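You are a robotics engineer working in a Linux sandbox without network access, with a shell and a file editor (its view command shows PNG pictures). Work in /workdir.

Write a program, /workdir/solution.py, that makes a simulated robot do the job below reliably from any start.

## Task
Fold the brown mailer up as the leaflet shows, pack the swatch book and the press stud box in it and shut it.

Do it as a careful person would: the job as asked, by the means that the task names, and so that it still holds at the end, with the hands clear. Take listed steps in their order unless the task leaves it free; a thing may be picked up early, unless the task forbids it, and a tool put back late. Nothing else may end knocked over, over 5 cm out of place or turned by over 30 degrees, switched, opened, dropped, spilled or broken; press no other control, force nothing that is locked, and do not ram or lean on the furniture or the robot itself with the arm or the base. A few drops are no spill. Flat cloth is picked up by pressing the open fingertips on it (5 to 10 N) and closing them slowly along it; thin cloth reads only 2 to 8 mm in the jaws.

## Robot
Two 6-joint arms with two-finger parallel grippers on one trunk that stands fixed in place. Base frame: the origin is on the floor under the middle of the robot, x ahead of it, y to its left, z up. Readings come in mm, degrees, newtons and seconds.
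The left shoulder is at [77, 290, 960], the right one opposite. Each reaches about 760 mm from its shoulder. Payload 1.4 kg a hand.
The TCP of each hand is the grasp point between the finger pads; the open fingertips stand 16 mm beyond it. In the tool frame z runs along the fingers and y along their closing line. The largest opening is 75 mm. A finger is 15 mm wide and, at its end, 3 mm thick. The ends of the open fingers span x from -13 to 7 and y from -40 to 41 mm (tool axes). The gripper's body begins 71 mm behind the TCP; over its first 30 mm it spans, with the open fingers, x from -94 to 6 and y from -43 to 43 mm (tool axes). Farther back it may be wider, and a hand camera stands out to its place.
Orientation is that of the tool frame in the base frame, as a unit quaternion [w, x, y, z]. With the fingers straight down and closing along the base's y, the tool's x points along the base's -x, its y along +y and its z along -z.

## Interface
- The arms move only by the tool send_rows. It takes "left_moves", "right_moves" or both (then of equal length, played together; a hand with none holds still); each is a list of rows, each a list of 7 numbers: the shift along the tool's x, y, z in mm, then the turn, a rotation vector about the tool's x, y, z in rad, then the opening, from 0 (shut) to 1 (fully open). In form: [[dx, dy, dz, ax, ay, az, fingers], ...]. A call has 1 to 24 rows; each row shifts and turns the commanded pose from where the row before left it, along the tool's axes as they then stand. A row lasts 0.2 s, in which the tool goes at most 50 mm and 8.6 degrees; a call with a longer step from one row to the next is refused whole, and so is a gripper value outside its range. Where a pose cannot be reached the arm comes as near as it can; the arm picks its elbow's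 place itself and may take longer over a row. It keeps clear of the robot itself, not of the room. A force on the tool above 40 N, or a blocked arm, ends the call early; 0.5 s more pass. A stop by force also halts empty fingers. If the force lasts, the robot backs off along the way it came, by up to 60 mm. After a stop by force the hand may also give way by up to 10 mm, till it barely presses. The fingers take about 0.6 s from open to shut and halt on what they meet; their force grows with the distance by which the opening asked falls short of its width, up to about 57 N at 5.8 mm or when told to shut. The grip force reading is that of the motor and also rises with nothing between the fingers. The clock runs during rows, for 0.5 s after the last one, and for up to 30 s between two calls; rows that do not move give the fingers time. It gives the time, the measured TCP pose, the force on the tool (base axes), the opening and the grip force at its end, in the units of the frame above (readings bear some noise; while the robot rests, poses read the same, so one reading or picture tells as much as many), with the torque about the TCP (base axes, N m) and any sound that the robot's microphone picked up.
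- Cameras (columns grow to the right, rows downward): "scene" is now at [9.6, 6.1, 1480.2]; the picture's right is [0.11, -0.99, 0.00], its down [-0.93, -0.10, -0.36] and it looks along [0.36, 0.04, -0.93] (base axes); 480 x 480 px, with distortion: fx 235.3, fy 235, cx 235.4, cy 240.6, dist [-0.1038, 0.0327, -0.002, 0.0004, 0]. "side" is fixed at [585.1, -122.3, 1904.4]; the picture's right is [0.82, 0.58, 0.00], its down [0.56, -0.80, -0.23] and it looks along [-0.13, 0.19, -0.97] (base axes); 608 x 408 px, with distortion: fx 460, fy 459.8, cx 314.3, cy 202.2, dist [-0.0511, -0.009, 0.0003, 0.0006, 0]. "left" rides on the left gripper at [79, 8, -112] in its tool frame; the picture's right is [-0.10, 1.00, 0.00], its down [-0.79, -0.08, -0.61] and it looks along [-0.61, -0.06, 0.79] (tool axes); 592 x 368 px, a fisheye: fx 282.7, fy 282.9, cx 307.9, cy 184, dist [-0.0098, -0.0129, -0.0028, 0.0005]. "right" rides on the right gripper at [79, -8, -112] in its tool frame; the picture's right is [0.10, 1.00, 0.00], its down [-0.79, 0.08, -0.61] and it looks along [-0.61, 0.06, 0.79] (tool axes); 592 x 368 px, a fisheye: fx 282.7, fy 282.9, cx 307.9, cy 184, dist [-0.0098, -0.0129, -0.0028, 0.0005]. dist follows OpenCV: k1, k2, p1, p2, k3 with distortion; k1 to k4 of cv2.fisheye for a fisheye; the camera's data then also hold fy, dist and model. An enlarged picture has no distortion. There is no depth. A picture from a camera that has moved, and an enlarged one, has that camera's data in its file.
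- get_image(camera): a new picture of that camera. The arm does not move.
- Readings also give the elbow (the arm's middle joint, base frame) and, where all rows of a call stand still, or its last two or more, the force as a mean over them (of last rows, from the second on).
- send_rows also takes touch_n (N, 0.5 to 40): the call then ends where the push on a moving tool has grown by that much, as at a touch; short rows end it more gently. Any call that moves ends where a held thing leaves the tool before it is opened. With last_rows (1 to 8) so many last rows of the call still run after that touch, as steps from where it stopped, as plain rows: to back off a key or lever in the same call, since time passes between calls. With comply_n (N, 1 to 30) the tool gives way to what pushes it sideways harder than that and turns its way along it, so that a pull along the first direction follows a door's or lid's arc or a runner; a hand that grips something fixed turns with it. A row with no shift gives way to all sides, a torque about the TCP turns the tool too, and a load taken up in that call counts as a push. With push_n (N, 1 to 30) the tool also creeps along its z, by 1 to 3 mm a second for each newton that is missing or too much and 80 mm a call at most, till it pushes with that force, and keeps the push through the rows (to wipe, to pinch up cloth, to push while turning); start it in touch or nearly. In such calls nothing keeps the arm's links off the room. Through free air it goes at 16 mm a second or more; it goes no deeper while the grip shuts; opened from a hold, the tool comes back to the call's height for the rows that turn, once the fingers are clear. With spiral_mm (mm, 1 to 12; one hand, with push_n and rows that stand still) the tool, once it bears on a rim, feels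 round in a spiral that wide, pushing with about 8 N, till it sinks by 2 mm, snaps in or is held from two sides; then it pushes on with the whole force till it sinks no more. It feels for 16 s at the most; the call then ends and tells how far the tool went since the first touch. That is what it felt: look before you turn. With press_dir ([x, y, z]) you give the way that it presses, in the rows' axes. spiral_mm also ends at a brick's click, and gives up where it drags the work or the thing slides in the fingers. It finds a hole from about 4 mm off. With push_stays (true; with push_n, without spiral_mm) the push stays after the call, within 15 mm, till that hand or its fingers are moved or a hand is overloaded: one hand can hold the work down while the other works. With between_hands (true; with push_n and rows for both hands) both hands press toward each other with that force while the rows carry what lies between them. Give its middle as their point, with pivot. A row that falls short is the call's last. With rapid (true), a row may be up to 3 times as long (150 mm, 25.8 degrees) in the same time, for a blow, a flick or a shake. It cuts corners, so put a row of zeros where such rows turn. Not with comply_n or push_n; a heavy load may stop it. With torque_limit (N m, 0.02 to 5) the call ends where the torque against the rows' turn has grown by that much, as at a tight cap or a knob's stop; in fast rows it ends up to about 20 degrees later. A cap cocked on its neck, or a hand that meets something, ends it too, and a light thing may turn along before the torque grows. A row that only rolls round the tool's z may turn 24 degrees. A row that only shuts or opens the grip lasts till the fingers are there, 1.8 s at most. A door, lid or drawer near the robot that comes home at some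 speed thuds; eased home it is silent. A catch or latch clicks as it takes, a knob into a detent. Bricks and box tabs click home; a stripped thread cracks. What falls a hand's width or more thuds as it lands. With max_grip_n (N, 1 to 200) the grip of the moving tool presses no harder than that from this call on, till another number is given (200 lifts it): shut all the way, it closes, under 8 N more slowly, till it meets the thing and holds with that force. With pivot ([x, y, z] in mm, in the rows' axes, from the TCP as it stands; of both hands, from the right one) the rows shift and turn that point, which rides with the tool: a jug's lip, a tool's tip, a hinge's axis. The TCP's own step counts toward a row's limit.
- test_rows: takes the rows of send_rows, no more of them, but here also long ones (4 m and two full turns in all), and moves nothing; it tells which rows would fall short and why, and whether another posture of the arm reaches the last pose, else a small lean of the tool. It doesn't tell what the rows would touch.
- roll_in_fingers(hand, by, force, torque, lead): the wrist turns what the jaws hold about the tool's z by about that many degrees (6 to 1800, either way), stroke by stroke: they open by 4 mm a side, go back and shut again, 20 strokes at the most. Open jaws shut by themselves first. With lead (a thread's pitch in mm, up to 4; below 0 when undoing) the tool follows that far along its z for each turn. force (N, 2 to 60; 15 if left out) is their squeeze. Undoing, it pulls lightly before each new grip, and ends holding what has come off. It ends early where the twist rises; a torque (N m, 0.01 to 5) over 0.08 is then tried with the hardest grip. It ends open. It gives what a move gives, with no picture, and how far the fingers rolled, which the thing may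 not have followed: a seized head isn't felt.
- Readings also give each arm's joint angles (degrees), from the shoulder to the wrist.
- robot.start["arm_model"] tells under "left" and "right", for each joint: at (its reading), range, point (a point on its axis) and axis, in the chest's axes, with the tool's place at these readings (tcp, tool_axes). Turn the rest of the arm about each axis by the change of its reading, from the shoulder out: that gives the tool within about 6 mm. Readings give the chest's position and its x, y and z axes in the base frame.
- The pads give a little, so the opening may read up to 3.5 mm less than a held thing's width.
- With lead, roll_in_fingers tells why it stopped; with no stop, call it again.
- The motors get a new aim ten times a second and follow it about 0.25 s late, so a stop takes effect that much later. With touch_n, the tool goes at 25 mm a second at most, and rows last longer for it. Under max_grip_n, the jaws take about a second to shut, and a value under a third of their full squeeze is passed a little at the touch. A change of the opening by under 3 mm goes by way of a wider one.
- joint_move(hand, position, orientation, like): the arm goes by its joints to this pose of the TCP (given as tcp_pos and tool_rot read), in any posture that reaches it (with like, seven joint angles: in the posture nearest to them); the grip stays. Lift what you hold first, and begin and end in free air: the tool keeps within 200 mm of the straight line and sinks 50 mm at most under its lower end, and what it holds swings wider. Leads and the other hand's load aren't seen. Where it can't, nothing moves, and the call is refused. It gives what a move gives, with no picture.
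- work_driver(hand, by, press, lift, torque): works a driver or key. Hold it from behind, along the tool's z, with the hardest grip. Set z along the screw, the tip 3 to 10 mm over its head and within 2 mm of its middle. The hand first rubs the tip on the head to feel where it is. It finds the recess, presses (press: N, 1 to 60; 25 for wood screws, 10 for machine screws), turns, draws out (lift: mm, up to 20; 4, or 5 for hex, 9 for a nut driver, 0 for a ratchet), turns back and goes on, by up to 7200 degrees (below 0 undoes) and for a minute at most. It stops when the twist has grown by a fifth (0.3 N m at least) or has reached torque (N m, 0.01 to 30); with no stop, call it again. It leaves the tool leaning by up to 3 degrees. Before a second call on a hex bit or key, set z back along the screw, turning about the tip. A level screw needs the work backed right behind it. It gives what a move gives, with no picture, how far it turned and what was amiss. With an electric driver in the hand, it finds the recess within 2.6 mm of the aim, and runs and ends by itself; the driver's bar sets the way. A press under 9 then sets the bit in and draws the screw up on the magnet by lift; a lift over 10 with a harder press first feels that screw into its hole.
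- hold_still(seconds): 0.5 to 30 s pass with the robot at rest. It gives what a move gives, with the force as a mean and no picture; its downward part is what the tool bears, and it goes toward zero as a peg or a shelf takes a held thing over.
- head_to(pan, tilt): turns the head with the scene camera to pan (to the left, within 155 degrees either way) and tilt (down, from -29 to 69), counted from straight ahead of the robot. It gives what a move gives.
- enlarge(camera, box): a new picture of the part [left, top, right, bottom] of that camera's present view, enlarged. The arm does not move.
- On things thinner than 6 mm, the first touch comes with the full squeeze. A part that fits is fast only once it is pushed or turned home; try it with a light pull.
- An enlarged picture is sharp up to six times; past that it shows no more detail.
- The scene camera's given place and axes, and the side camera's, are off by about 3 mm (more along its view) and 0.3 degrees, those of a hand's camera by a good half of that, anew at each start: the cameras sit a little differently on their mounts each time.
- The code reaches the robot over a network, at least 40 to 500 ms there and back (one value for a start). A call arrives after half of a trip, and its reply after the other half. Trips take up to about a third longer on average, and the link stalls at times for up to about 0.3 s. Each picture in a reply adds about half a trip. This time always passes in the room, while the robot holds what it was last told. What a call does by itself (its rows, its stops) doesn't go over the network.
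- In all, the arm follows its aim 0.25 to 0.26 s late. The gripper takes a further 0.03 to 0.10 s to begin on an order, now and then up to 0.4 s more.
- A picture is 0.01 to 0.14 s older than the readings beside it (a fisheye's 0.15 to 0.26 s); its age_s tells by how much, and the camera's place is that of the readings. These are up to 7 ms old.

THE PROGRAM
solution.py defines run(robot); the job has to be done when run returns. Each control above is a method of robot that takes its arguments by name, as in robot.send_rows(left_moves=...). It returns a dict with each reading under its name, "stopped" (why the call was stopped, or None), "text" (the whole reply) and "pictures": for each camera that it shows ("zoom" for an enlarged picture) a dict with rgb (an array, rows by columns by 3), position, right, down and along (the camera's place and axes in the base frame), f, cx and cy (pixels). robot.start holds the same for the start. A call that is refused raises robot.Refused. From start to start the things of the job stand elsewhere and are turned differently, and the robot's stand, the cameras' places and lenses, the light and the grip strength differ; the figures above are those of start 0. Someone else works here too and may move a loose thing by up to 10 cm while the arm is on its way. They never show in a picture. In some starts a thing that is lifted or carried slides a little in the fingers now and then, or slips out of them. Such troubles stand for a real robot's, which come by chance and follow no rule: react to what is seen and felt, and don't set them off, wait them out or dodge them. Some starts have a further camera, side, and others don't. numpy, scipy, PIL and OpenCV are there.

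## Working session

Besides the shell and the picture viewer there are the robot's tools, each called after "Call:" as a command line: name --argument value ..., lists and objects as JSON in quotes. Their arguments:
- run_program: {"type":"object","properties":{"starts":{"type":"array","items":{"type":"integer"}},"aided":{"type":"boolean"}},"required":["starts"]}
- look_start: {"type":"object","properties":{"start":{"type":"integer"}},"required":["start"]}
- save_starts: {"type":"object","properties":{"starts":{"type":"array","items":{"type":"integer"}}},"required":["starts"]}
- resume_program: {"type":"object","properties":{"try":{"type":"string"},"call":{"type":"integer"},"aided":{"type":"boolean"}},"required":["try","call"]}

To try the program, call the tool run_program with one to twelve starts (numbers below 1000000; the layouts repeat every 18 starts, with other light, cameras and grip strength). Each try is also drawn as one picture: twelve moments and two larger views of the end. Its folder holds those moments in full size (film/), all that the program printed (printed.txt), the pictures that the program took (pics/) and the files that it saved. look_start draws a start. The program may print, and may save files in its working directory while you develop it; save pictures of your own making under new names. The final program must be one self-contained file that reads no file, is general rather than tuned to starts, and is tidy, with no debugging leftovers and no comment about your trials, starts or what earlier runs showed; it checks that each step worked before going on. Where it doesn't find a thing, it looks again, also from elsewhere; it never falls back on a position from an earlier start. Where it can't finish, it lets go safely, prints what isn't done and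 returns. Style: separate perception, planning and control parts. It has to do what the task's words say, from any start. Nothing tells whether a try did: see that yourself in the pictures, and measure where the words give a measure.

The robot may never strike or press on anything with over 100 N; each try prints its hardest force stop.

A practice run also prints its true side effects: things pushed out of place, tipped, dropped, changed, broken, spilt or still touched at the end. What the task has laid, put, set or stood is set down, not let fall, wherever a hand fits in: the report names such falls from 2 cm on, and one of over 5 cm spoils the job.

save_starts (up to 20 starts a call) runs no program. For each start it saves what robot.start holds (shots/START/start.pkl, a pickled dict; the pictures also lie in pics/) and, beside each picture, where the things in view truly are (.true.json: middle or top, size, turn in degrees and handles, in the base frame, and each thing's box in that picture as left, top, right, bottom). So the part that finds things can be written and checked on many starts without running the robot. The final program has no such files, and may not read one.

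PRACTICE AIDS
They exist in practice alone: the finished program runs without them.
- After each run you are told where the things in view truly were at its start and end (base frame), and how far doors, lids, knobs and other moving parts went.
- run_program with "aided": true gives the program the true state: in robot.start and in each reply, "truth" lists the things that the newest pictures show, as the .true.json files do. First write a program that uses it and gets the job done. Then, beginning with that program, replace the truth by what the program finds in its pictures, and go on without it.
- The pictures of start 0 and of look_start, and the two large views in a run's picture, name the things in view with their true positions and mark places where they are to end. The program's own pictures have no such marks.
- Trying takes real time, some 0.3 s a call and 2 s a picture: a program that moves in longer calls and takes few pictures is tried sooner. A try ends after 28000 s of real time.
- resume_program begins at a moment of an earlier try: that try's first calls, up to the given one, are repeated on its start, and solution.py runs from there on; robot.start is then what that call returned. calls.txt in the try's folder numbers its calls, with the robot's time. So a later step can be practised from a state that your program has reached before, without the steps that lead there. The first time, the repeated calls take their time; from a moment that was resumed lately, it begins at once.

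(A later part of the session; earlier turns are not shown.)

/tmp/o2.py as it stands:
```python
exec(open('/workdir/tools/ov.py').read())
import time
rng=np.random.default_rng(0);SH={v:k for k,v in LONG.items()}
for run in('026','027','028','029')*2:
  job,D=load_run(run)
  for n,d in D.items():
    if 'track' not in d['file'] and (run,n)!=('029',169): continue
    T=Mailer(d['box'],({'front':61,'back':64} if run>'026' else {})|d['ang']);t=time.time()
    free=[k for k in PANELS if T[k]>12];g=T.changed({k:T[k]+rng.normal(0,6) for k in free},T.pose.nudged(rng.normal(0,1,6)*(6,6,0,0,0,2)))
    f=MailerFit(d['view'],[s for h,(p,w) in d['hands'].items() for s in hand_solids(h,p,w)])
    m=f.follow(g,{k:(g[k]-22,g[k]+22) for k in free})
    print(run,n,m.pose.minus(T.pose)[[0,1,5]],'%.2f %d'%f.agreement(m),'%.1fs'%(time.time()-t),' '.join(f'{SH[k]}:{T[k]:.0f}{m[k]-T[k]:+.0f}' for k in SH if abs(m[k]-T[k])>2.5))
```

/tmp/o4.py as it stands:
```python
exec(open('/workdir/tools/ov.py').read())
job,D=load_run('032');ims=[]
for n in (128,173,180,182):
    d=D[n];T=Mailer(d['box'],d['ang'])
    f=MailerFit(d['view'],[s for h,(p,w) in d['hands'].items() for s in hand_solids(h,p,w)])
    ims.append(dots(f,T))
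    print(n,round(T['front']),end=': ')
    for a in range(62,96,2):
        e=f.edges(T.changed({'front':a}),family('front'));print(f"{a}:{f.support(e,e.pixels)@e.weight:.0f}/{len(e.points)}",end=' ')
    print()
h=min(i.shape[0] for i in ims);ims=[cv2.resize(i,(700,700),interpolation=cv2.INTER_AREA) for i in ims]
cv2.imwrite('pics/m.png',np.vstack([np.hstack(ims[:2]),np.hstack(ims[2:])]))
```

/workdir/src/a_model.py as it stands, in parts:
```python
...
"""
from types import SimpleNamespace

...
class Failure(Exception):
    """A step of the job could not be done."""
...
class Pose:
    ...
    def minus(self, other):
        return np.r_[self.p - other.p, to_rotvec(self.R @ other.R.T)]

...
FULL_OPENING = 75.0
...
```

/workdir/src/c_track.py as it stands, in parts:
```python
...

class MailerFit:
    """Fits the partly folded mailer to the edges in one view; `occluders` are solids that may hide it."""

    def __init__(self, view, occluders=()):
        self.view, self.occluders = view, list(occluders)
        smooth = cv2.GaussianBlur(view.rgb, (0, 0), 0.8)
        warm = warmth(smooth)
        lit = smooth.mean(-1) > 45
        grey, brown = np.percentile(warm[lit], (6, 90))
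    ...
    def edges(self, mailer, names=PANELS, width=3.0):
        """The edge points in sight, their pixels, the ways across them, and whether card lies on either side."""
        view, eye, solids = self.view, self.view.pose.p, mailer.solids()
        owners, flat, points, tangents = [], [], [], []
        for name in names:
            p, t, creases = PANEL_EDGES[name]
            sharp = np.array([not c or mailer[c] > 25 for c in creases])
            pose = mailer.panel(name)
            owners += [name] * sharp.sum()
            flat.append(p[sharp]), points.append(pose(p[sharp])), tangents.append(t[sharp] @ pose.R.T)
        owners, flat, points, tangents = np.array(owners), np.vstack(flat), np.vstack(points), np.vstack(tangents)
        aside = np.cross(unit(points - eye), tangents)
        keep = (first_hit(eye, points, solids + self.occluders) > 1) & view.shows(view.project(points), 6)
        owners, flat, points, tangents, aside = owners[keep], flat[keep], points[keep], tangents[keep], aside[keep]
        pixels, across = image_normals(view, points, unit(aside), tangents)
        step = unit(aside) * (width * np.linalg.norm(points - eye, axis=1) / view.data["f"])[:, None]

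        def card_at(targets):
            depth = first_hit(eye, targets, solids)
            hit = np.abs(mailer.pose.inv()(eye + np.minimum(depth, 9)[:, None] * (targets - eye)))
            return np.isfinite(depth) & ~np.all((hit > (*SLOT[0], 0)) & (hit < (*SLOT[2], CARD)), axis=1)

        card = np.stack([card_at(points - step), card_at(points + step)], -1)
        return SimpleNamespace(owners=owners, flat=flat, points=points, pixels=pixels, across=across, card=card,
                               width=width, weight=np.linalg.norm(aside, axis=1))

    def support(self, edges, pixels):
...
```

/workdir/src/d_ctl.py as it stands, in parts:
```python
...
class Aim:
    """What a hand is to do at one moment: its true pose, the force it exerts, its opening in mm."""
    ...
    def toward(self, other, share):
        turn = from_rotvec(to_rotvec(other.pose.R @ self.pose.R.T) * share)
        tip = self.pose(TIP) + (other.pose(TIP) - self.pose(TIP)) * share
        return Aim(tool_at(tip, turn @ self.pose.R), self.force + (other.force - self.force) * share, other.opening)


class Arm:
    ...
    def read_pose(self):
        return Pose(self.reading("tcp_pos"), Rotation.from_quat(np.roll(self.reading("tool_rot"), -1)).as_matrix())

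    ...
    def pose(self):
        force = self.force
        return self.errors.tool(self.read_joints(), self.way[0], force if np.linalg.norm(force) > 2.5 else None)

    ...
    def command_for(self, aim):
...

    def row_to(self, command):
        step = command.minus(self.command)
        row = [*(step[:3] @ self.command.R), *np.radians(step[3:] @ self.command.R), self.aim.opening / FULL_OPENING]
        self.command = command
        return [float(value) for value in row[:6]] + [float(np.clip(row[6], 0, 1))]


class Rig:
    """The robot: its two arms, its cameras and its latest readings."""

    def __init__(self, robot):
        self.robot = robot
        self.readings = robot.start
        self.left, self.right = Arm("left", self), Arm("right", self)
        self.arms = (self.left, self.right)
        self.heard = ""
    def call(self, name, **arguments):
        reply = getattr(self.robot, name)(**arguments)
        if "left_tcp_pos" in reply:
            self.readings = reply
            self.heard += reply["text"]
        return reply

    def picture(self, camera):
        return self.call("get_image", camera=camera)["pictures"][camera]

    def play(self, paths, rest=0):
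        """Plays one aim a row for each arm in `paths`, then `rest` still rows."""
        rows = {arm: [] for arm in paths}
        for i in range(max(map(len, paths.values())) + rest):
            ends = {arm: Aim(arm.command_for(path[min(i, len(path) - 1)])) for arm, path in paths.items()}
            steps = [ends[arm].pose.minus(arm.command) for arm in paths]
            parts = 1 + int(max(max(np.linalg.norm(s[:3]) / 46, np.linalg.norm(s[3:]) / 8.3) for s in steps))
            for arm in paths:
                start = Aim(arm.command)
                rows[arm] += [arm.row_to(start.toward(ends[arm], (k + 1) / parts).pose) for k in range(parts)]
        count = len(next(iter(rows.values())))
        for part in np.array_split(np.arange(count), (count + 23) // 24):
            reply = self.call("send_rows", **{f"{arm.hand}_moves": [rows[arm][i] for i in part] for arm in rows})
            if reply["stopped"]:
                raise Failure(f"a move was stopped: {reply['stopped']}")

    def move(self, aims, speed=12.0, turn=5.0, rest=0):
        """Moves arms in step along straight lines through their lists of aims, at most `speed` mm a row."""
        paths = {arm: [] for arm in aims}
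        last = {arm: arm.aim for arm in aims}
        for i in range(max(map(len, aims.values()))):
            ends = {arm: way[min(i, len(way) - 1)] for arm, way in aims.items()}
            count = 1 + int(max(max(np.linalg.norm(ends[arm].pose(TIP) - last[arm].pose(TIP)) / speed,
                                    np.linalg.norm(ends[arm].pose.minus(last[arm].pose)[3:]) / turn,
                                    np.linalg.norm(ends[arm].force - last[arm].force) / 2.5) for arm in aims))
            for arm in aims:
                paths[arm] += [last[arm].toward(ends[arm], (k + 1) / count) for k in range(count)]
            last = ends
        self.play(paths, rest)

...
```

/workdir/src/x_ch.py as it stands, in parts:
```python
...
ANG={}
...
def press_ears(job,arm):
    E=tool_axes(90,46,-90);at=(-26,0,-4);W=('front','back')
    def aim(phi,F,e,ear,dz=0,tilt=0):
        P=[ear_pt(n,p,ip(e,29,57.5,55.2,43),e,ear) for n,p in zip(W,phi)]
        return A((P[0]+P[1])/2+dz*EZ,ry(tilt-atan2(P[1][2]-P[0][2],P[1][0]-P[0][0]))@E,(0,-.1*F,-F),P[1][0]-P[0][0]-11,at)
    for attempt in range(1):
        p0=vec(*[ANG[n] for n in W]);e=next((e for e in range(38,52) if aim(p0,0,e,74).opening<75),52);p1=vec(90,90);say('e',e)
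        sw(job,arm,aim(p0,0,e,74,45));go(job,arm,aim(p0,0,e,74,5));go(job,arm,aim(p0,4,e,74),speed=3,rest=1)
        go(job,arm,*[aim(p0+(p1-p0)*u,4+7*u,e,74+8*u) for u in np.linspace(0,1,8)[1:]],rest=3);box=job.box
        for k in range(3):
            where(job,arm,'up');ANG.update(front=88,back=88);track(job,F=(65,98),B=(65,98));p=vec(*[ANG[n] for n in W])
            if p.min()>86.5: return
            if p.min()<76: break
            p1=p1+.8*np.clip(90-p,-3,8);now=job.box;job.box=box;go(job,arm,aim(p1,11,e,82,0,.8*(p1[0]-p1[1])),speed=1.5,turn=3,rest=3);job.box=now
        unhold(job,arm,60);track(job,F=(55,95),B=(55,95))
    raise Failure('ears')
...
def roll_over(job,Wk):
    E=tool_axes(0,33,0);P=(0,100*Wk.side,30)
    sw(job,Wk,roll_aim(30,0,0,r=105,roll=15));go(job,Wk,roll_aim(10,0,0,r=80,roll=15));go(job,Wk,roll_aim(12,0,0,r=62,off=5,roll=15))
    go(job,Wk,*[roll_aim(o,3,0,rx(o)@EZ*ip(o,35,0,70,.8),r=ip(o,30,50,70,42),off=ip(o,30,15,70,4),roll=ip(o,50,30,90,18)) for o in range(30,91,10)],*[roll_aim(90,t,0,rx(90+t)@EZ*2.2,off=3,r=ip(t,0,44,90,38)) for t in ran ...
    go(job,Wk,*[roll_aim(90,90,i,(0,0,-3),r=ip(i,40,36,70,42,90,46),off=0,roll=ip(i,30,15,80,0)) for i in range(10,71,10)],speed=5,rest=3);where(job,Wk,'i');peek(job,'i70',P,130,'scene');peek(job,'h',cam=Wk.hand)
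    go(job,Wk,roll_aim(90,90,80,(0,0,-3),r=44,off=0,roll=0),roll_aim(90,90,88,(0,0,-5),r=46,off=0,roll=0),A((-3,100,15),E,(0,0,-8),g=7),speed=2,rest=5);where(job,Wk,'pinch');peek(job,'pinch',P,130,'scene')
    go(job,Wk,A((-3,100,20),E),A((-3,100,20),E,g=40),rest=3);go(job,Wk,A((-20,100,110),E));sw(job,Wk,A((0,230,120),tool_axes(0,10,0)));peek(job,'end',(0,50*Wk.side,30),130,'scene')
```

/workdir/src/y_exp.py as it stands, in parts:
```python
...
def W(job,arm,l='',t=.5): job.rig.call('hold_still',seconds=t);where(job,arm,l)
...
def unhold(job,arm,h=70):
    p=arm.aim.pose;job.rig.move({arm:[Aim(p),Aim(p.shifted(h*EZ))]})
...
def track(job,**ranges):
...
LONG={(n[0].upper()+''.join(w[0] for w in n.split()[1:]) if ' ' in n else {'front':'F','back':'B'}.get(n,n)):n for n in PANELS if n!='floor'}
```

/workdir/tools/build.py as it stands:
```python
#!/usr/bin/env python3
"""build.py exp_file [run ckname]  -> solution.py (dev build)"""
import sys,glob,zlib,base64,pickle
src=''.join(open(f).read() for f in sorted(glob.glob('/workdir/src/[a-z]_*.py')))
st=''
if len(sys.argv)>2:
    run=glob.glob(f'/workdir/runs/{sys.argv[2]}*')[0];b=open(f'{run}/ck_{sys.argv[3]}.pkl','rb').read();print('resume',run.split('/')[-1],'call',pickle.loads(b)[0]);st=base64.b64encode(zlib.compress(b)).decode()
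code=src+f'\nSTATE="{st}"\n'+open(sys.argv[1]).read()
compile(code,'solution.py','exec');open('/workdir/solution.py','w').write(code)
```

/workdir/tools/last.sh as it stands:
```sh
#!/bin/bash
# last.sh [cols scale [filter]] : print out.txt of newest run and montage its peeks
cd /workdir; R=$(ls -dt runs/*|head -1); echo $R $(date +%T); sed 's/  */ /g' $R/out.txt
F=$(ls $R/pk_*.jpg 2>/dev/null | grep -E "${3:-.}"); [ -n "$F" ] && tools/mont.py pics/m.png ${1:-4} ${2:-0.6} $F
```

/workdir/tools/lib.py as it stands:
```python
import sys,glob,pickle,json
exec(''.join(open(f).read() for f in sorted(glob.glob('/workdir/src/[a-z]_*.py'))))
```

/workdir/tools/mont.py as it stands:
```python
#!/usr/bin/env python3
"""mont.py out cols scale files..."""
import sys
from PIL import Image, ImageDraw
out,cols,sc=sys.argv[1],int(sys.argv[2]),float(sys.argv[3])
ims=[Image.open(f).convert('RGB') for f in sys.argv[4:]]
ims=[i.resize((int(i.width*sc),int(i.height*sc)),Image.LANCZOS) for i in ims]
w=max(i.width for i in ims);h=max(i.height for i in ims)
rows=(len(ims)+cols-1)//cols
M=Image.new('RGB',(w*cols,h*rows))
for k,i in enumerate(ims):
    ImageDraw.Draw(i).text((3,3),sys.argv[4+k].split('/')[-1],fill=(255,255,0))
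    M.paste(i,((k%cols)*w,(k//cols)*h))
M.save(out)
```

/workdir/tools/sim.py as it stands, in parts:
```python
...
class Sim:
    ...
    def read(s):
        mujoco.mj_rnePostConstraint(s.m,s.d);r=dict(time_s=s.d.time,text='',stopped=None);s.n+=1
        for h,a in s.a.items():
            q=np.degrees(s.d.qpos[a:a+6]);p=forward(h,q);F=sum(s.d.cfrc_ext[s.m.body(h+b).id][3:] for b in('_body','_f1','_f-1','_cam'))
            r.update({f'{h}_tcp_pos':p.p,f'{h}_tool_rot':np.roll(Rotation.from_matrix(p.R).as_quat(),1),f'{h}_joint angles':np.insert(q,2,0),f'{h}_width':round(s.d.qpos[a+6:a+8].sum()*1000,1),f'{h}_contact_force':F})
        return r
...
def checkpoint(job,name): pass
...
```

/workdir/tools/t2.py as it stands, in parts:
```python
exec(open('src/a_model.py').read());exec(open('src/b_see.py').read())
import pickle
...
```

View /workdir/pics/m.png

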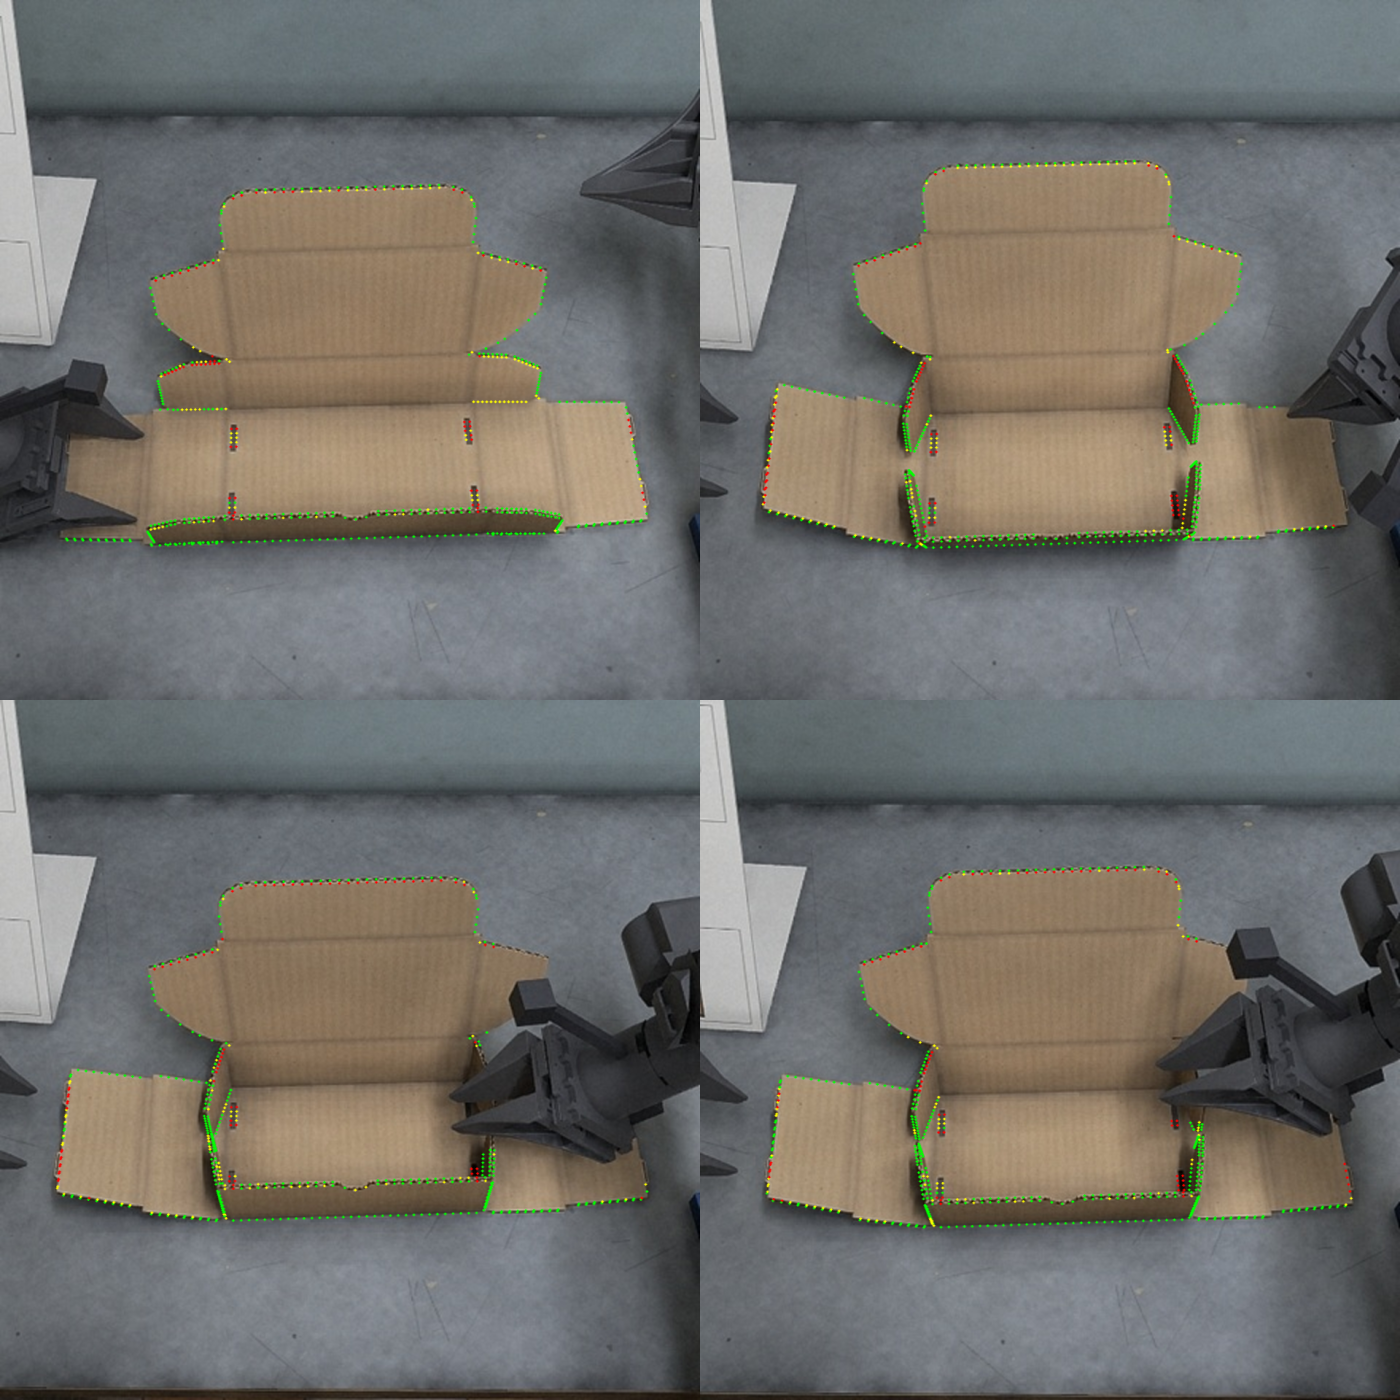

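```bash
cd /workdir && python3 - <<'E'
s=open('src/c_track.py').read()
s=s.replace('''        card = np.stack([card_at(points - step), card_at(points + step)], -1)
        return SimpleNamespace(owners=owners, flat=flat, points=points, pixels=pixels, across=across, card=card,
                               width=width, weight=np.linalg.norm(aside, axis=1))
''','''        card = np.stack([card_at(points - step), card_at(points + step)], -1)
        return SimpleNamespace(owners=owners, flat=flat, points=points, pixels=pixels, across=across, card=card,
                               width=width, weight=np.minimum(np.linalg.norm(aside, axis=1), 1 / crowding(pixels, across)))
''')
s=s.replace('''class MailerFit:''','''def crowding(pixels, across):
    """How many edge points share each one's stretch of the picture."""
    apart = pixels[None] - pixels[:, None]
    over = (apart * across[:, None]).sum(-1) ** 2
    return (np.exp(-over / 8 - ((apart ** 2).sum(-1) - over) / 9) * (across @ across.T) ** 2).sum(1)


class MailerFit:''')
open('src/c_track.py','w').write(s)
E
sed -i '/^h=min/,$d' /tmp/o4.py; python3 /tmp/o4.py
sed -i "s/for run in('026','027','028','029')\*2/for run in('029','031','032','032')/" /tmp/o2.py; python3 /tmp/o2.py
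```

```text
128 83: 62:-45/159 64:-5/159 66:14/163 68:36/197 70:26/191 72:42/191 74:41/191 76:37/191 78:39/191 80:49/191 82:67/191 84:55/191 86:48/191 88:33/191 90:31/191 92:29/191 94:27/191 
173 71: 62:-11/177 64:16/163 66:26/166 68:41/215 70:36/210 72:53/210 74:45/233 76:34/233 78:31/231 80:28/229 82:25/229 84:24/227 86:24/225 88:24/225 90:24/220 92:24/216 94:23/212 
180 89: 62:-23/159 64:0/153 66:19/157 68:28/204 70:22/198 72:31/197 74:31/205 76:29/218 78:27/214 80:27/212 82:27/210 84:29/208 86:36/204 88:44/204 90:45/200 92:45/193 94:35/190 
182 83: 62:-22/177 64:2/163 66:21/166 68:29/215 70:23/210 72:32/210 74:32/233 76:32/233 78:32/231 80:40/229 82:49/229 84:48/227 86:43/225 88:34/225 90:32/222 92:30/216 94:28/212 
029 169 [ 0.8  0.5 -0. ] 0.96 398 1.7s Lo:24-4
029 187 [-1.  -0.2  0.1] 0.79 512 2.1s F:69+3 Lfe:89-15 Lbe:89-25 Lo:51-4 Lt:33+5 Li:69-8Traceback (most recent call last):
  File "/tmp/o2.py", line 5, in <module>
    job,D=load_run(run)
          ~~~~~~~~^^^^^
  File "<string>", line 5, in load_run
IndexError: list index out of range
```

```bash
cd /workdir && sed -i "s/for run in('029','031','032','032')/for run in('026','027','032','032')/" /tmp/o2.py; python3 /tmp/o2.py
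sed -i 's/for attempt in range(1):/for attempt in range(2):/; s/if p.min()>86.5: return/if p.min()>85.5: return/' src/x_ch.py
cat > exp/e22.py <<'E'
def experiment(job):
    rig=job.rig;L,R=rig.arms;FB=dict(F=(55,95),B=(55,95))
    track(job,**FB)
    press_ears(job,R);checkpoint(job,'P')
    roll_over(job,L)
    unhold(job,R,60);ANG.update({LONG[k]:90 for k in 'Lo Lt Li Lfe Lbe'.split()});track(job,**FB);checkpoint(job,'L')
E
tools/build.py exp/e22.py 032 O
```

```text
026 89 [-0.7 -2.1  0.3] 0.86 369 0.7s F:68+3
026 109 [-1.1 -0.7 -0.1] 0.83 539 1.5s F:68+3 Rbe:18-10
026 117 [-1.1 -1.4 -0.1] 0.78 561 1.5s F:68+3
026 141 [-0.3  1.8 -0.2] 0.83 369 1.3s Rbe:74-5
026 152 [-0.5  0.1 -0.5] 0.87 404 1.6s Rbe:74+9
032 93 [ 0.  -0.7  0.1] 0.90 364 0.6s 
032 117 [ 0.4 -0.9 -0.1] 0.89 529 0.9s 
032 128 [-0.1 -0.5 -0.2] 0.88 540 1.5s 
032 152 [-0.4  1.3 -0.2] 0.88 398 1.3s Rbe:76+5
032 163 [-0.6  0.4 -0.1] 0.90 448 1.6s Rbe:76-6
032 173 [-0.1  0.1 -0.3] 0.86 653 2.3s Lbe:76-3 Lo:29-4
032 178 [ 0.3  0.5 -0.2] 0.91 516 1.9s Lbe:76-6 Lo:26-4 Rbe:77-5
032 180 [0.1 0.6 0. ] 0.92 512 1.8s Lbe:76-5 Rfe:82+12 Rbe:78-7
032 182 [ 0.3 -0.2  0. ] 0.90 553 2.0s Lbe:76-4
032 93 [ 0.  -0.7  0. ] 0.91 364 0.6s 
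032 117 [ 0.3 -0.9 -0.1] 0.88 529 0.8s 
032 128 [-0.1 -0.5 -0.2] 0.88 541 1.4s 
032 152 [-0.4  1.  -0.1] 0.87 398 1.3s Rbe:76-8
032 163 [-0.5  0.5 -0.1] 0.90 448 1.6s 
032 173 [-0.1  0.3 -0.3] 0.85 653 2.2s Lbe:76-3 Lo:29-4
032 178 [ 0.2  0.4 -0.1] 0.92 513 1.9s Lo:26-3 Rfe:81+15 Rbe:77-11
032 180 [ 0.2  0.5 -0. ] 0.91 511 1.9s Lbe:76-6 Lo:20-3 Rfe:82+12 Rbe:78-7
032 182 [ 0.3 -0.1 -0. ] 0.90 553 1.9s Lbe:76-6 Lo:21-3
resume 032_start13 call 173
```

Call:
resume_program --try "032_start13" --call 173 --aided true

```text
start 13: the program ran to its end; ended at 438 s after 15 calls; force stops 0; side effects: mailer left side is still touched; mailer left inner is still touched; mailer right back ear is still touched; picture: runs/033_start13/film.png
truly, at the start (base frame, mm): brown mailer middle [373.0, 2.0, 741.0], turned -81.0 degrees; swatch book middle [355.0, 390.0, 748.0], turned 65.0 degrees; brown mailer inside top [377.0, 2.0, 743.0], turned -81.0 degrees; press stud box middle [308.0, -296.0, 749.0], turned 6.0 degrees; brown mailer left wall top middle [347.0, 168.0, 741.0], turned to 0.0 degrees (shut 90.0, open 0.0); brown mailer left inner wall middle [342.0, 200.0, 741.0], turned to 0.0 degrees (shut 90.0, open 0.0); brown mailer left outer wall middle [353.0, 134.0, 741.0], turned to -0.0 degrees (shut 90.0, open 0.0); brown mailer left back ear middle [441.0, 140.0, 741.0], turned to 0.0 degrees (shut 90.0, open 0.0); brown mailer left front ear middle [267.0, 113.0, 741.0], turned to -0.0 degrees (shut 90.0, open 0.0); brown mailer right front ear middle [305.0, -136.0, 741.0], turned to -0.0 degrees (shut 90.0, open 0.0); brown mailer right outer wall middle [394.0, -131.0, 741.0], turned to -0.0 degrees (shut 90.0, open 0.0); brown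 mailer right wall top middle [399.0, -164.0, 741.0], turned to 0.0 degrees (shut 90.0, open 0.0); brown mailer front wall middle [285.0, -12.0, 741.0], turned to 0.0 degrees (shut 90.0, open 0.0); brown mailer left lid wing middle [532.0, 142.0, 741.0], turned to 0.0 degrees (shut 90.0, open 0.0); brown mailer right inner wall middle [404.0, -197.0, 741.0], turned to 0.0 degrees (shut 90.0, open 0.0); brown mailer back wall middle [462.0, 15.0, 741.0], turned to -0.0 degrees (shut 90.0, open 0.0)
truly, at the end (base frame, mm): brown mailer middle [396.0, -1.0, 742.0], turned -88.0 degrees; swatch book middle [356.0, 390.0, 748.0], turned 65.0 degrees; brown mailer inside top [400.0, 0.0, 743.0], turned -88.0 degrees; press stud box middle [308.0, -296.0, 749.0], turned 6.0 degrees; brown mailer left inner wall middle [393.0, 87.0, 776.0], turned to 79.2 degrees (shut 90.0, open 0.0); brown mailer left outer wall middle [392.0, 103.0, 772.0], turned to 88.6 degrees (shut 90.0, open 0.0); brown mailer left front ear middle [359.0, 98.0, 772.0], turned to 89.4 degrees (shut 90.0, open 0.0); brown mailer left wall top middle [392.0, 101.0, 803.0], turned to 81.8 degrees (shut 90.0, open 0.0); brown mailer left back ear middle [427.0, 101.0, 773.0], turned to 89.3 degrees (shut 90.0, open 0.0); brown mailer right front ear middle [365.0, -106.0, 772.0], turned to 80.0 degrees (shut 90.0, open 0.0); brown mailer right back ear middle [435.0, -106.0, 772.0], turned to 75.7 degrees (shut 90.0, open 0.0); brown mailer right outer wall middle [400.0, -135.0, 742.0], turned to 0.4 degrees (shut 90.0, open 0.0); brown mailer right lid wing middle [467.0, -113.0, 861.0], turned to 1.0 degrees (shut 90.0, open 0.0); brown mailer right wall top middle [401.0, -168.0, 742.0], turned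 to 0.9 degrees (shut 90.0, open 0.0); brown mailer front wall middle [336.0, -2.0, 772.0], turned to 88.1 degrees (shut 90.0, open 0.0); brown mailer back wall middle [457.0, 1.0, 772.0], turned to 85.8 degrees (shut 90.0, open 0.0)
truly, parts that move: brown mailer left wall top turns from 90 (shut) to 0 (open) degrees: 0 at the start, -0.8 to 83.7 on the way, 81.8 at the end; brown mailer left inner wall turns from 90 (shut) to 0 (open) degrees: 0 at the start, 0 to 79.2 on the way, 79.2 at the end; brown mailer left outer wall turns from 90 (shut) to 0 (open) degrees: -0 at the start, -0 to 90.3 on the way, 88.6 at the end; brown mailer left back ear turns from 90 (shut) to 0 (open) degrees: 0 at the start, -4.6 to 140.3 on the way, 89.3 at the end; brown mailer left front ear turns from 90 (shut) to 0 (open) degrees: -0 at the start, -9.8 to 145.8 on the way, 89.4 at the end; brown mailer right front ear turns from 90 (shut) to 0 (open) degrees: -0 at the start, -11.3 to 147.6 on the way, 80 at the end; brown mailer right outer wall turns from 90 (shut) to 0 (open) degrees: -0 at the start, -1.8 to 0.8 on the way, 0.4 at the end; brown mailer right wall top turns from 90 (shut) to 0 (open) degrees: 0 at the start, 0 to 1.3 on the way, 0.9 at the end
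```

```bash
cd /workdir && tools/last.sh 4 0.7
```

```text
runs/033_start13 19:20:39
[174] track [396.6 -2.6] 1.83 [-0. 0. -0.] 0.90/625 F=72 B=72 Lfe=79 Lbe=75 Lo=28 Rfe=79 Rbe=79(76)
e 38
 r up tip [ 2.8 -79.4 59.7] err [ 2.8 -6.5 1. ] F [ 2.1 4. -16.1] w 31.2
[179] track [397.2 -2.5] 1.92 [ 0. 0. -0.] 0.92/527 F=84 B=83 Lfe=79 Lbe=75 Lo=28 Rfe=80 Rbe=79(76)
 r up tip [ 1.8 -78.5 56.3] err [ 2.9 -5.5 0.9] F [ 2.1 3.1 -14.9] w 22.0
[181] track [397.1 -2.4] 2.02 [0. 1. 0.] 0.87/542 F=88 B=87 Lfe=79 Lbe=75 Lo=25(22) Rfe=81 Rbe=79(77)
== CK P call 181 t 415.2
 l t90 tip [-0.1 87.2 60.2] err [1.8 5.6 1.2] F [-0.9 -0.7 -2.4] w 48.8
[187] t90 box d[-3. 2. 1.] a-0 t0 F=88 Lbe=90 Lfe=90 Li=11 Lo=90 Lt=84 Rbe=81 Rfe=86 Rt=1 Rw=1
 # 188 send_rows stopped in row 16 (left hand): the held thing left the tool; the commanded pose is now the measured one {'stopped in row 16 (left hand)': 'the held thing left the tool; the commanded pose is now the measured one'} []
ob,Wk,*[roll_aim(90,90,i,(0,0,-3),r=ip(i,40,36,70,42,90,46),off=0,roll=ip(i,30,15,80,0)) for i in range(10,71,10)],speed=5,rest=3);where(job,Wk,'i');peek(job,'i70',P,130,'scene');peek(job,'h',cam=Wk.hand)
 ~~^^^^^^^^^^^^^^^^^^^^^^^^^^^^^^^^^^^^^^^^^^^^^^^^^^^^^^^^^^^^^^^^^^^^^^^^^^^^^^^^^^^^^^^^^^^^^^^^^^^^^^^^^^^^^^^^^^^^^^^^^^^^^^^^^^^^
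 File "solution.py", line 1013, in go
 def go(job,arm,*aims,**k): job.rig.move({arm:[placed(job,arm,a) for a in aims]},**k)
 ~~~~~~~~~~~~^^^^^^^^^^^^^^^^^^^^^^^^^^^^^^^^^^^^^^^^^^^^^
 File "solution.py", line 848, in move
 self.play(paths, rest)
 ~~~~~~~~~^^^^^^^^^^^^^
 File "solution.py", line 834, in play
 raise Failure(f"a move was stopped: {reply['stopped']}")
<run_path>.Failure: a move was stopped: stopped in row 16 (left hand): the held thing left the tool; the commanded pose is now the measured one
```

View /workdir/pics/m.png

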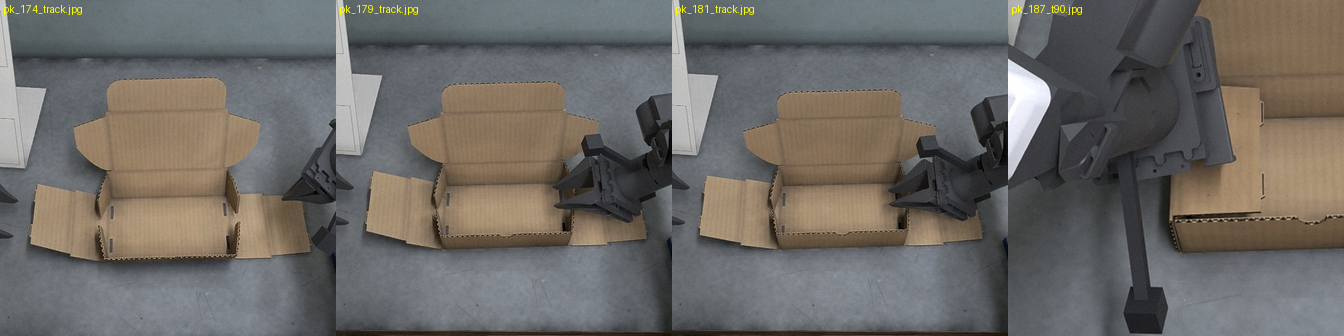

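```bash
cd /workdir && cat > /tmp/c1.py <<'E'
exec(open('/workdir/tools/lib.py').read())
log=pickle.load(open('runs/033_start13/log.pkl','rb'))
for n,name,k,r in log[-3:]:
    if 'left_tcp_pos' in r: print(n,r['text'],'\n',len(k.get('left_moves',[])),[round(x[6]*75) for x in k.get('left_moves',[])])
E
python3 /tmp/c1.py
```

```text
186 time_s: 433.5
left_tcp_pos: [380.1, 92.5, 806.9]
left_tool_rot: [0.261, -0.091, 0.954, -0.12]
left_contact_force: [0.5, 1.1, 2.1]
left_mean force: [0.84, 0.74, 2.41]
left_moment: [-0.04, 0.02, 0.0]
left_width: 48.8
left_grip_force: 0.1
left_joint angles: [31.6, 18.4, 0.0, 131.4, -2.5, 96.8, 40.5]
left_elbow: [147.9, 245.9, 1210.9]
right_tcp_pos: [399.2, -89.9, 805.9]
right_tool_rot: [-0.289, 0.647, 0.654, 0.265]
right_contact_force: [-0.3, -1.5, 14.7]
right_mean force: [-1.47, -1.7, 14.18]
right_moment: [-0.24, -0.04, -0.06]
right_width: 22.0
right_grip_force: 0.0
right_joint angles: [9.8, 39.5, 0.0, 116.9, 16.5, 44.3, 102.2]
right_elbow: [244.9, -267.9, 1164.0]
left joints allow a turn about the tool's z of: [170.0, -70.0]
chest position: [-0.3, 0.0, 960.0]
chest axes: [[1.0, 0.0, 0.0002], [0.0, 1.0, 0.0], [-0.0002, 0.0, 1.0]]
head pan, tilt: [0.1, 60.0] 
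 17 [56, 56, 56, 56, 56, 56, 56, 56, 56, 56, 56, 56, 49, 49, 49, 49, 49]
188 time_s: 438.2
left_tcp_pos: [380.3, 96.9, 770.4]
left_tool_rot: [0.26, -0.056, 0.963, -0.032]
left_contact_force: [-0.3, 0.5, -0.6]
left_mean force: [-0.85, 0.83, 4.08]
left_moment: [0.0, -0.02, 0.0]
left_width: 25.2
left_grip_force: 0.9
left_joint angles: [35.0, 27.0, 0.0, 126.8, -0.3, 105.3, 38.2]
left_elbow: [174.1, 220.1, 1195.1]
right_tcp_pos: [400.3, -87.8, 811.7]
right_tool_rot: [-0.297, 0.64, 0.653, 0.276]
right_contact_force: [-0.1, -0.1, 0.9]
right_mean force: [-1.39, -1.7, 14.05]
right_moment: [0.07, -0.03, -0.01]
right_width: 23.2
right_grip_force: 0.0
right_joint angles: [9.8, 39.4, 0.0, 116.7, 16.1, 42.6, 102.1]
right_elbow: [244.9, -267.9, 1164.0]
left joints allow a turn about the tool's z of: [160.0, -80.0]
chest position: [-0.1, 0.0, 960.0]
chest axes: [[1.0, 0.0, 0.0], [0.0, 1.0, 0.0], [0.0, 0.0, 1.0]]
head pan, tilt: [0.1, 60.0]
stopped in row 16 (left hand): the held thing left the tool; the commanded pose is now the measured one 
 16 [46, 46, 45, 45, 42, 42, 38, 35, 35, 30, 30, 25, 25, 25, 25, 25]
```

```bash
cd /workdir && python3 - <<'E'
s=open('src/d_ctl.py').read()
a=s.index('    def play(self, paths, rest=0):');b=s.index('    def move(self, aims')
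s=s[:a]+'''    def play(self, paths, rest=0):
        """Plays one aim a row for each arm in `paths`, then `rest` still rows."""
        self.send([{arm: Aim(arm.command_for(path[min(i, len(path) - 1)]), opening=arm.aim.opening)
                    for arm, path in paths.items()} for i in range(max(map(len, paths.values())) + rest)])

    def send(self, commands):
        """Sends commanded poses in steps that a row allows; goes on where a flap merely left the fingers."""
        steps, last = [], {arm: Aim(arm.command) for arm in commands[0]}
        for ends in commands:
            ways = [ends[arm].pose.minus(last[arm].pose) for arm in ends]
            parts = 1 + int(max(max(np.linalg.norm(way[:3]) / 46, np.linalg.norm(way[3:]) / 8.3) for way in ways))
            steps += [{arm: last[arm].toward(ends[arm], (k + 1) / parts) for arm in ends} for k in range(parts)]
            last = ends
        for part in np.array_split(np.arange(len(steps)), (len(steps) + 23) // 24):
            rows = {f"{arm.hand}_moves": [arm.row_to(steps[i][arm]) for i in part] for arm in last}
            stopped = self.call("send_rows", **rows)["stopped"]
            if stopped:
                wanted = {arm: Aim(arm.command, opening=arm.aim.opening) for arm in self.arms}
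                for arm in self.arms:
                    arm.command = arm.read_pose()
                if "left the tool" not in stopped:
                    raise Failure(f"a move was {stopped}")
                done = part[0] + int(re.search(r"row (\\d+)", stopped)[1])
                return self.send([wanted | step for step in steps[done - 1:] + steps[-1:]])

'''+s[b:]
a=s.index('    def row_to(self, command):');b=s.index('class Rig:')
s=s[:a]+'''    def row_to(self, command):
        step = command.pose.minus(self.command)
        row = [*(step[:3] @ self.command.R), *np.radians(step[3:] @ self.command.R),
               np.clip(command.opening / FULL_OPENING, 0, 1)]
        self.command = command.pose
        return [float(value) for value in row]


'''+s[b:]
open('src/d_ctl.py','w').write(s)
s=open('src/a_model.py').read().replace('from types import','import re\nfrom types import');open('src/a_model.py','w').write(s)
E
cat > exp/e22.py <<'E'
def experiment(job):
    rig=job.rig;L,R=rig.arms;FB=dict(F=(55,95),B=(55,95))
    roll_over(job,L)
    unhold(job,R,60);ANG.update({LONG[k]:90 for k in 'Lo Lt Li Lfe Lbe'.split()});track(job,**FB);checkpoint(job,'L')
    W(job,L);W(job,R)
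E
tools/build.py exp/e22.py 033 P
```

```text
resume 033_start13 call 181
```

Call:
resume_program --try "033_start13" --call 181 --aided true

```text
start 13: the program ran to its end; ended at 456 s after 20 calls; force stops 0; side effects: none; picture: runs/034_start13/film.png
truly, at the start (base frame, mm): brown mailer middle [373.0, 2.0, 741.0], turned -81.0 degrees; swatch book middle [355.0, 390.0, 748.0], turned 65.0 degrees; brown mailer inside top [377.0, 2.0, 743.0], turned -81.0 degrees; press stud box middle [308.0, -296.0, 749.0], turned 6.0 degrees; brown mailer left wall top middle [347.0, 168.0, 741.0], turned to 0.0 degrees (shut 90.0, open 0.0); brown mailer left inner wall middle [342.0, 200.0, 741.0], turned to 0.0 degrees (shut 90.0, open 0.0); brown mailer left outer wall middle [353.0, 134.0, 741.0], turned to -0.0 degrees (shut 90.0, open 0.0); brown mailer left back ear middle [441.0, 140.0, 741.0], turned to 0.0 degrees (shut 90.0, open 0.0); brown mailer left front ear middle [267.0, 113.0, 741.0], turned to -0.0 degrees (shut 90.0, open 0.0); brown mailer right front ear middle [305.0, -136.0, 741.0], turned to -0.0 degrees (shut 90.0, open 0.0); brown mailer right outer wall middle [394.0, -131.0, 741.0], turned to -0.0 degrees (shut 90.0, open 0.0); brown mailer right wall top middle [399.0, -164.0, 741.0], turned to 0.0 degrees (shut 90.0, open 0.0); brown mailer front wall middle [285.0, -12.0, 741.0], turned to 0.0 degrees (shut 90.0, open 0.0); brown mailer left lid wing middle [532.0, 142.0, 741.0], turned to 0.0 degrees (shut 90.0, open 0.0); brown mailer right inner wall middle [404.0, -197.0, 741.0], turned to 0.0 degrees (shut 90.0, open 0.0); brown mailer back wall middle [462.0, 15.0, 741.0], turned to -0.0 degrees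 (shut 90.0, open 0.0)
truly, at the end (base frame, mm): brown mailer middle [394.0, 0.0, 741.0], turned -87.0 degrees; swatch book middle [356.0, 390.0, 748.0], turned 65.0 degrees; brown mailer inside top [398.0, 1.0, 743.0], turned -87.0 degrees; press stud box middle [308.0, -296.0, 749.0], turned 6.0 degrees; brown mailer right lid wing middle [467.0, -111.0, 861.0], turned to 1.0 degrees (shut 90.0, open 0.0); brown mailer right front ear middle [365.0, -106.0, 771.0], turned to 78.0 degrees (shut 90.0, open 0.0); brown mailer right back ear middle [435.0, -106.0, 772.0], turned to 72.6 degrees (shut 90.0, open 0.0); brown mailer lid middle [462.0, 3.0, 860.0], turned to -0.6 degrees (shut 90.0, open 0.0); brown mailer right outer wall middle [400.0, -134.0, 742.0], turned to 0.5 degrees (shut 90.0, open 0.0); brown mailer left lid wing middle [457.0, 118.0, 861.0], turned to 0.3 degrees (shut 90.0, open 0.0); brown mailer front wall middle [335.0, -2.0, 772.0], turned to 88.9 degrees (shut 90.0, open 0.0); brown mailer back wall middle [455.0, 3.0, 772.0], turned to 85.9 degrees (shut 90.0, open 0.0); brown mailer tuck flap middle [469.0, 4.0, 944.0], turned to 0.9 degrees (shut 90.0, open 0.0); brown mailer right wall top middle [401.0, -167.0, 742.0], turned to 0.9 degrees (shut 90.0, open 0.0); brown mailer left wall top middle [390.0, 100.0, 803.0], turned to 82.8 degrees (shut 90.0, open 0.0); brown mailer left outer wall middle [390.0, 104.0, 772.0], turned to 89.6 degrees (shut 90.0, open 0.0)
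truly, parts that move: brown mailer left wall top turns from 90 (shut) to 0 (open) degrees: 0 at the start, 0 to 97.9 on the way, 82.8 at the end; brown mailer left inner wall turns from 90 (shut) to 0 (open) degrees: 0 at the start, 0 to 100.6 on the way, 96.5 at the end; brown mailer left outer wall turns from 90 (shut) to 0 (open) degrees: -0 at the start, -0 to 90.3 on the way, 89.6 at the end; brown mailer left back ear turns from 90 (shut) to 0 (open) degrees: 0 at the start, 0 to 89.9 on the way, 89.5 at the end; brown mailer left front ear turns from 90 (shut) to 0 (open) degrees: -0 at the start, -0 to 89.9 on the way, 89.5 at the end; brown mailer right front ear turns from 90 (shut) to 0 (open) degrees: -0 at the start, -0 to 85.7 on the way, 78 at the end; brown mailer right outer wall turns from 90 (shut) to 0 (open) degrees: -0 at the start, -0 to 0.9 on the way, 0.5 at the end; brown mailer right wall top turns from 90 (shut) to 0 (open) degrees: 0 at the start, 0 to 1.1 on the way, 0.9 at the end
```

```bash
cd /workdir && tools/last.sh 4 0.7
```

```text
runs/034_start13 19:23:32
 l t90 tip [ 0.8 86. 59.6] err [2.8 4.4 0.6] F [-0.9 -0.6 -2.5] w 48.8
[187] t90 box d[-3. 2. 1.] a-0 t0 F=88 Lbe=90 Lfe=90 Li=11 Lo=90 Lt=84 Rbe=81 Rfe=85 Rt=1 Rw=1
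 l i tip [-1.8 93.6 21.7] err [0.1 0.5 0.6] F [ 0.1 0.1 -1.6] w 24.6
[189] i70 box d[-3. 2. 1.] a-0 t0 B=86 F=88 Lbe=89 Lfe=90 Li=63 Lo=89 Lt=98 Rbe=81 Rfe=86 Rt=1 Rw=1
[190] h box d[-3. 2. 1.] a-0 t0 B=86 F=88 Lbe=89 Lfe=90 Li=63 Lo=89 Lt=98 Rbe=81 Rfe=86 Rt=1 Rw=1
 # 191 send_rows stopped in row 6 (left hand): the held thing left the tool; the commanded pose is now the measured one {'stopped in row 6 (left hand)': 'the held thing left the tool; the commanded pose is now the measured one'} []
 # 192 send_rows None {'heard': 'click, click'} []
 l pinch tip [-4.6 98.7 14.8] err [-1.6 -1.3 -0.2] F [-0.3 -0. -8.5] w 9.0
[193] pinch box d[-3. 2. 1.] a-0 t0 B=86 F=89 Lbe=90 Lfe=90 Li=98 Lo=90 Lt=83 Rbe=73 Rfe=78 Rw=1
[197] end box d[-3. 2. 2.] a-0 t0 B=86 F=89 Lo=90 Lt=83 Rbe=72 Rfe=78 Rw=1
[199] track [397.4 -1.8] 2.35 [ 1. 0. -1.] 0.90/471 F=88 B=86 Lfe=90 Lbe=90 Lo=89 Lt=90(83) Li=90 Rfe=78 Rbe=79(73)
== CK L call 199 t 450.9
 l tip [ 0.8 229.5 118.6] err [-0.2 0.1 -1.4] F [0.8 0.1 0.2] w 40.0
 r tip [ -2.6 -74.8 110.6] err [-0.8 -1.2 -4.8] F [-0. 0.1 0.6] w 23.2
```

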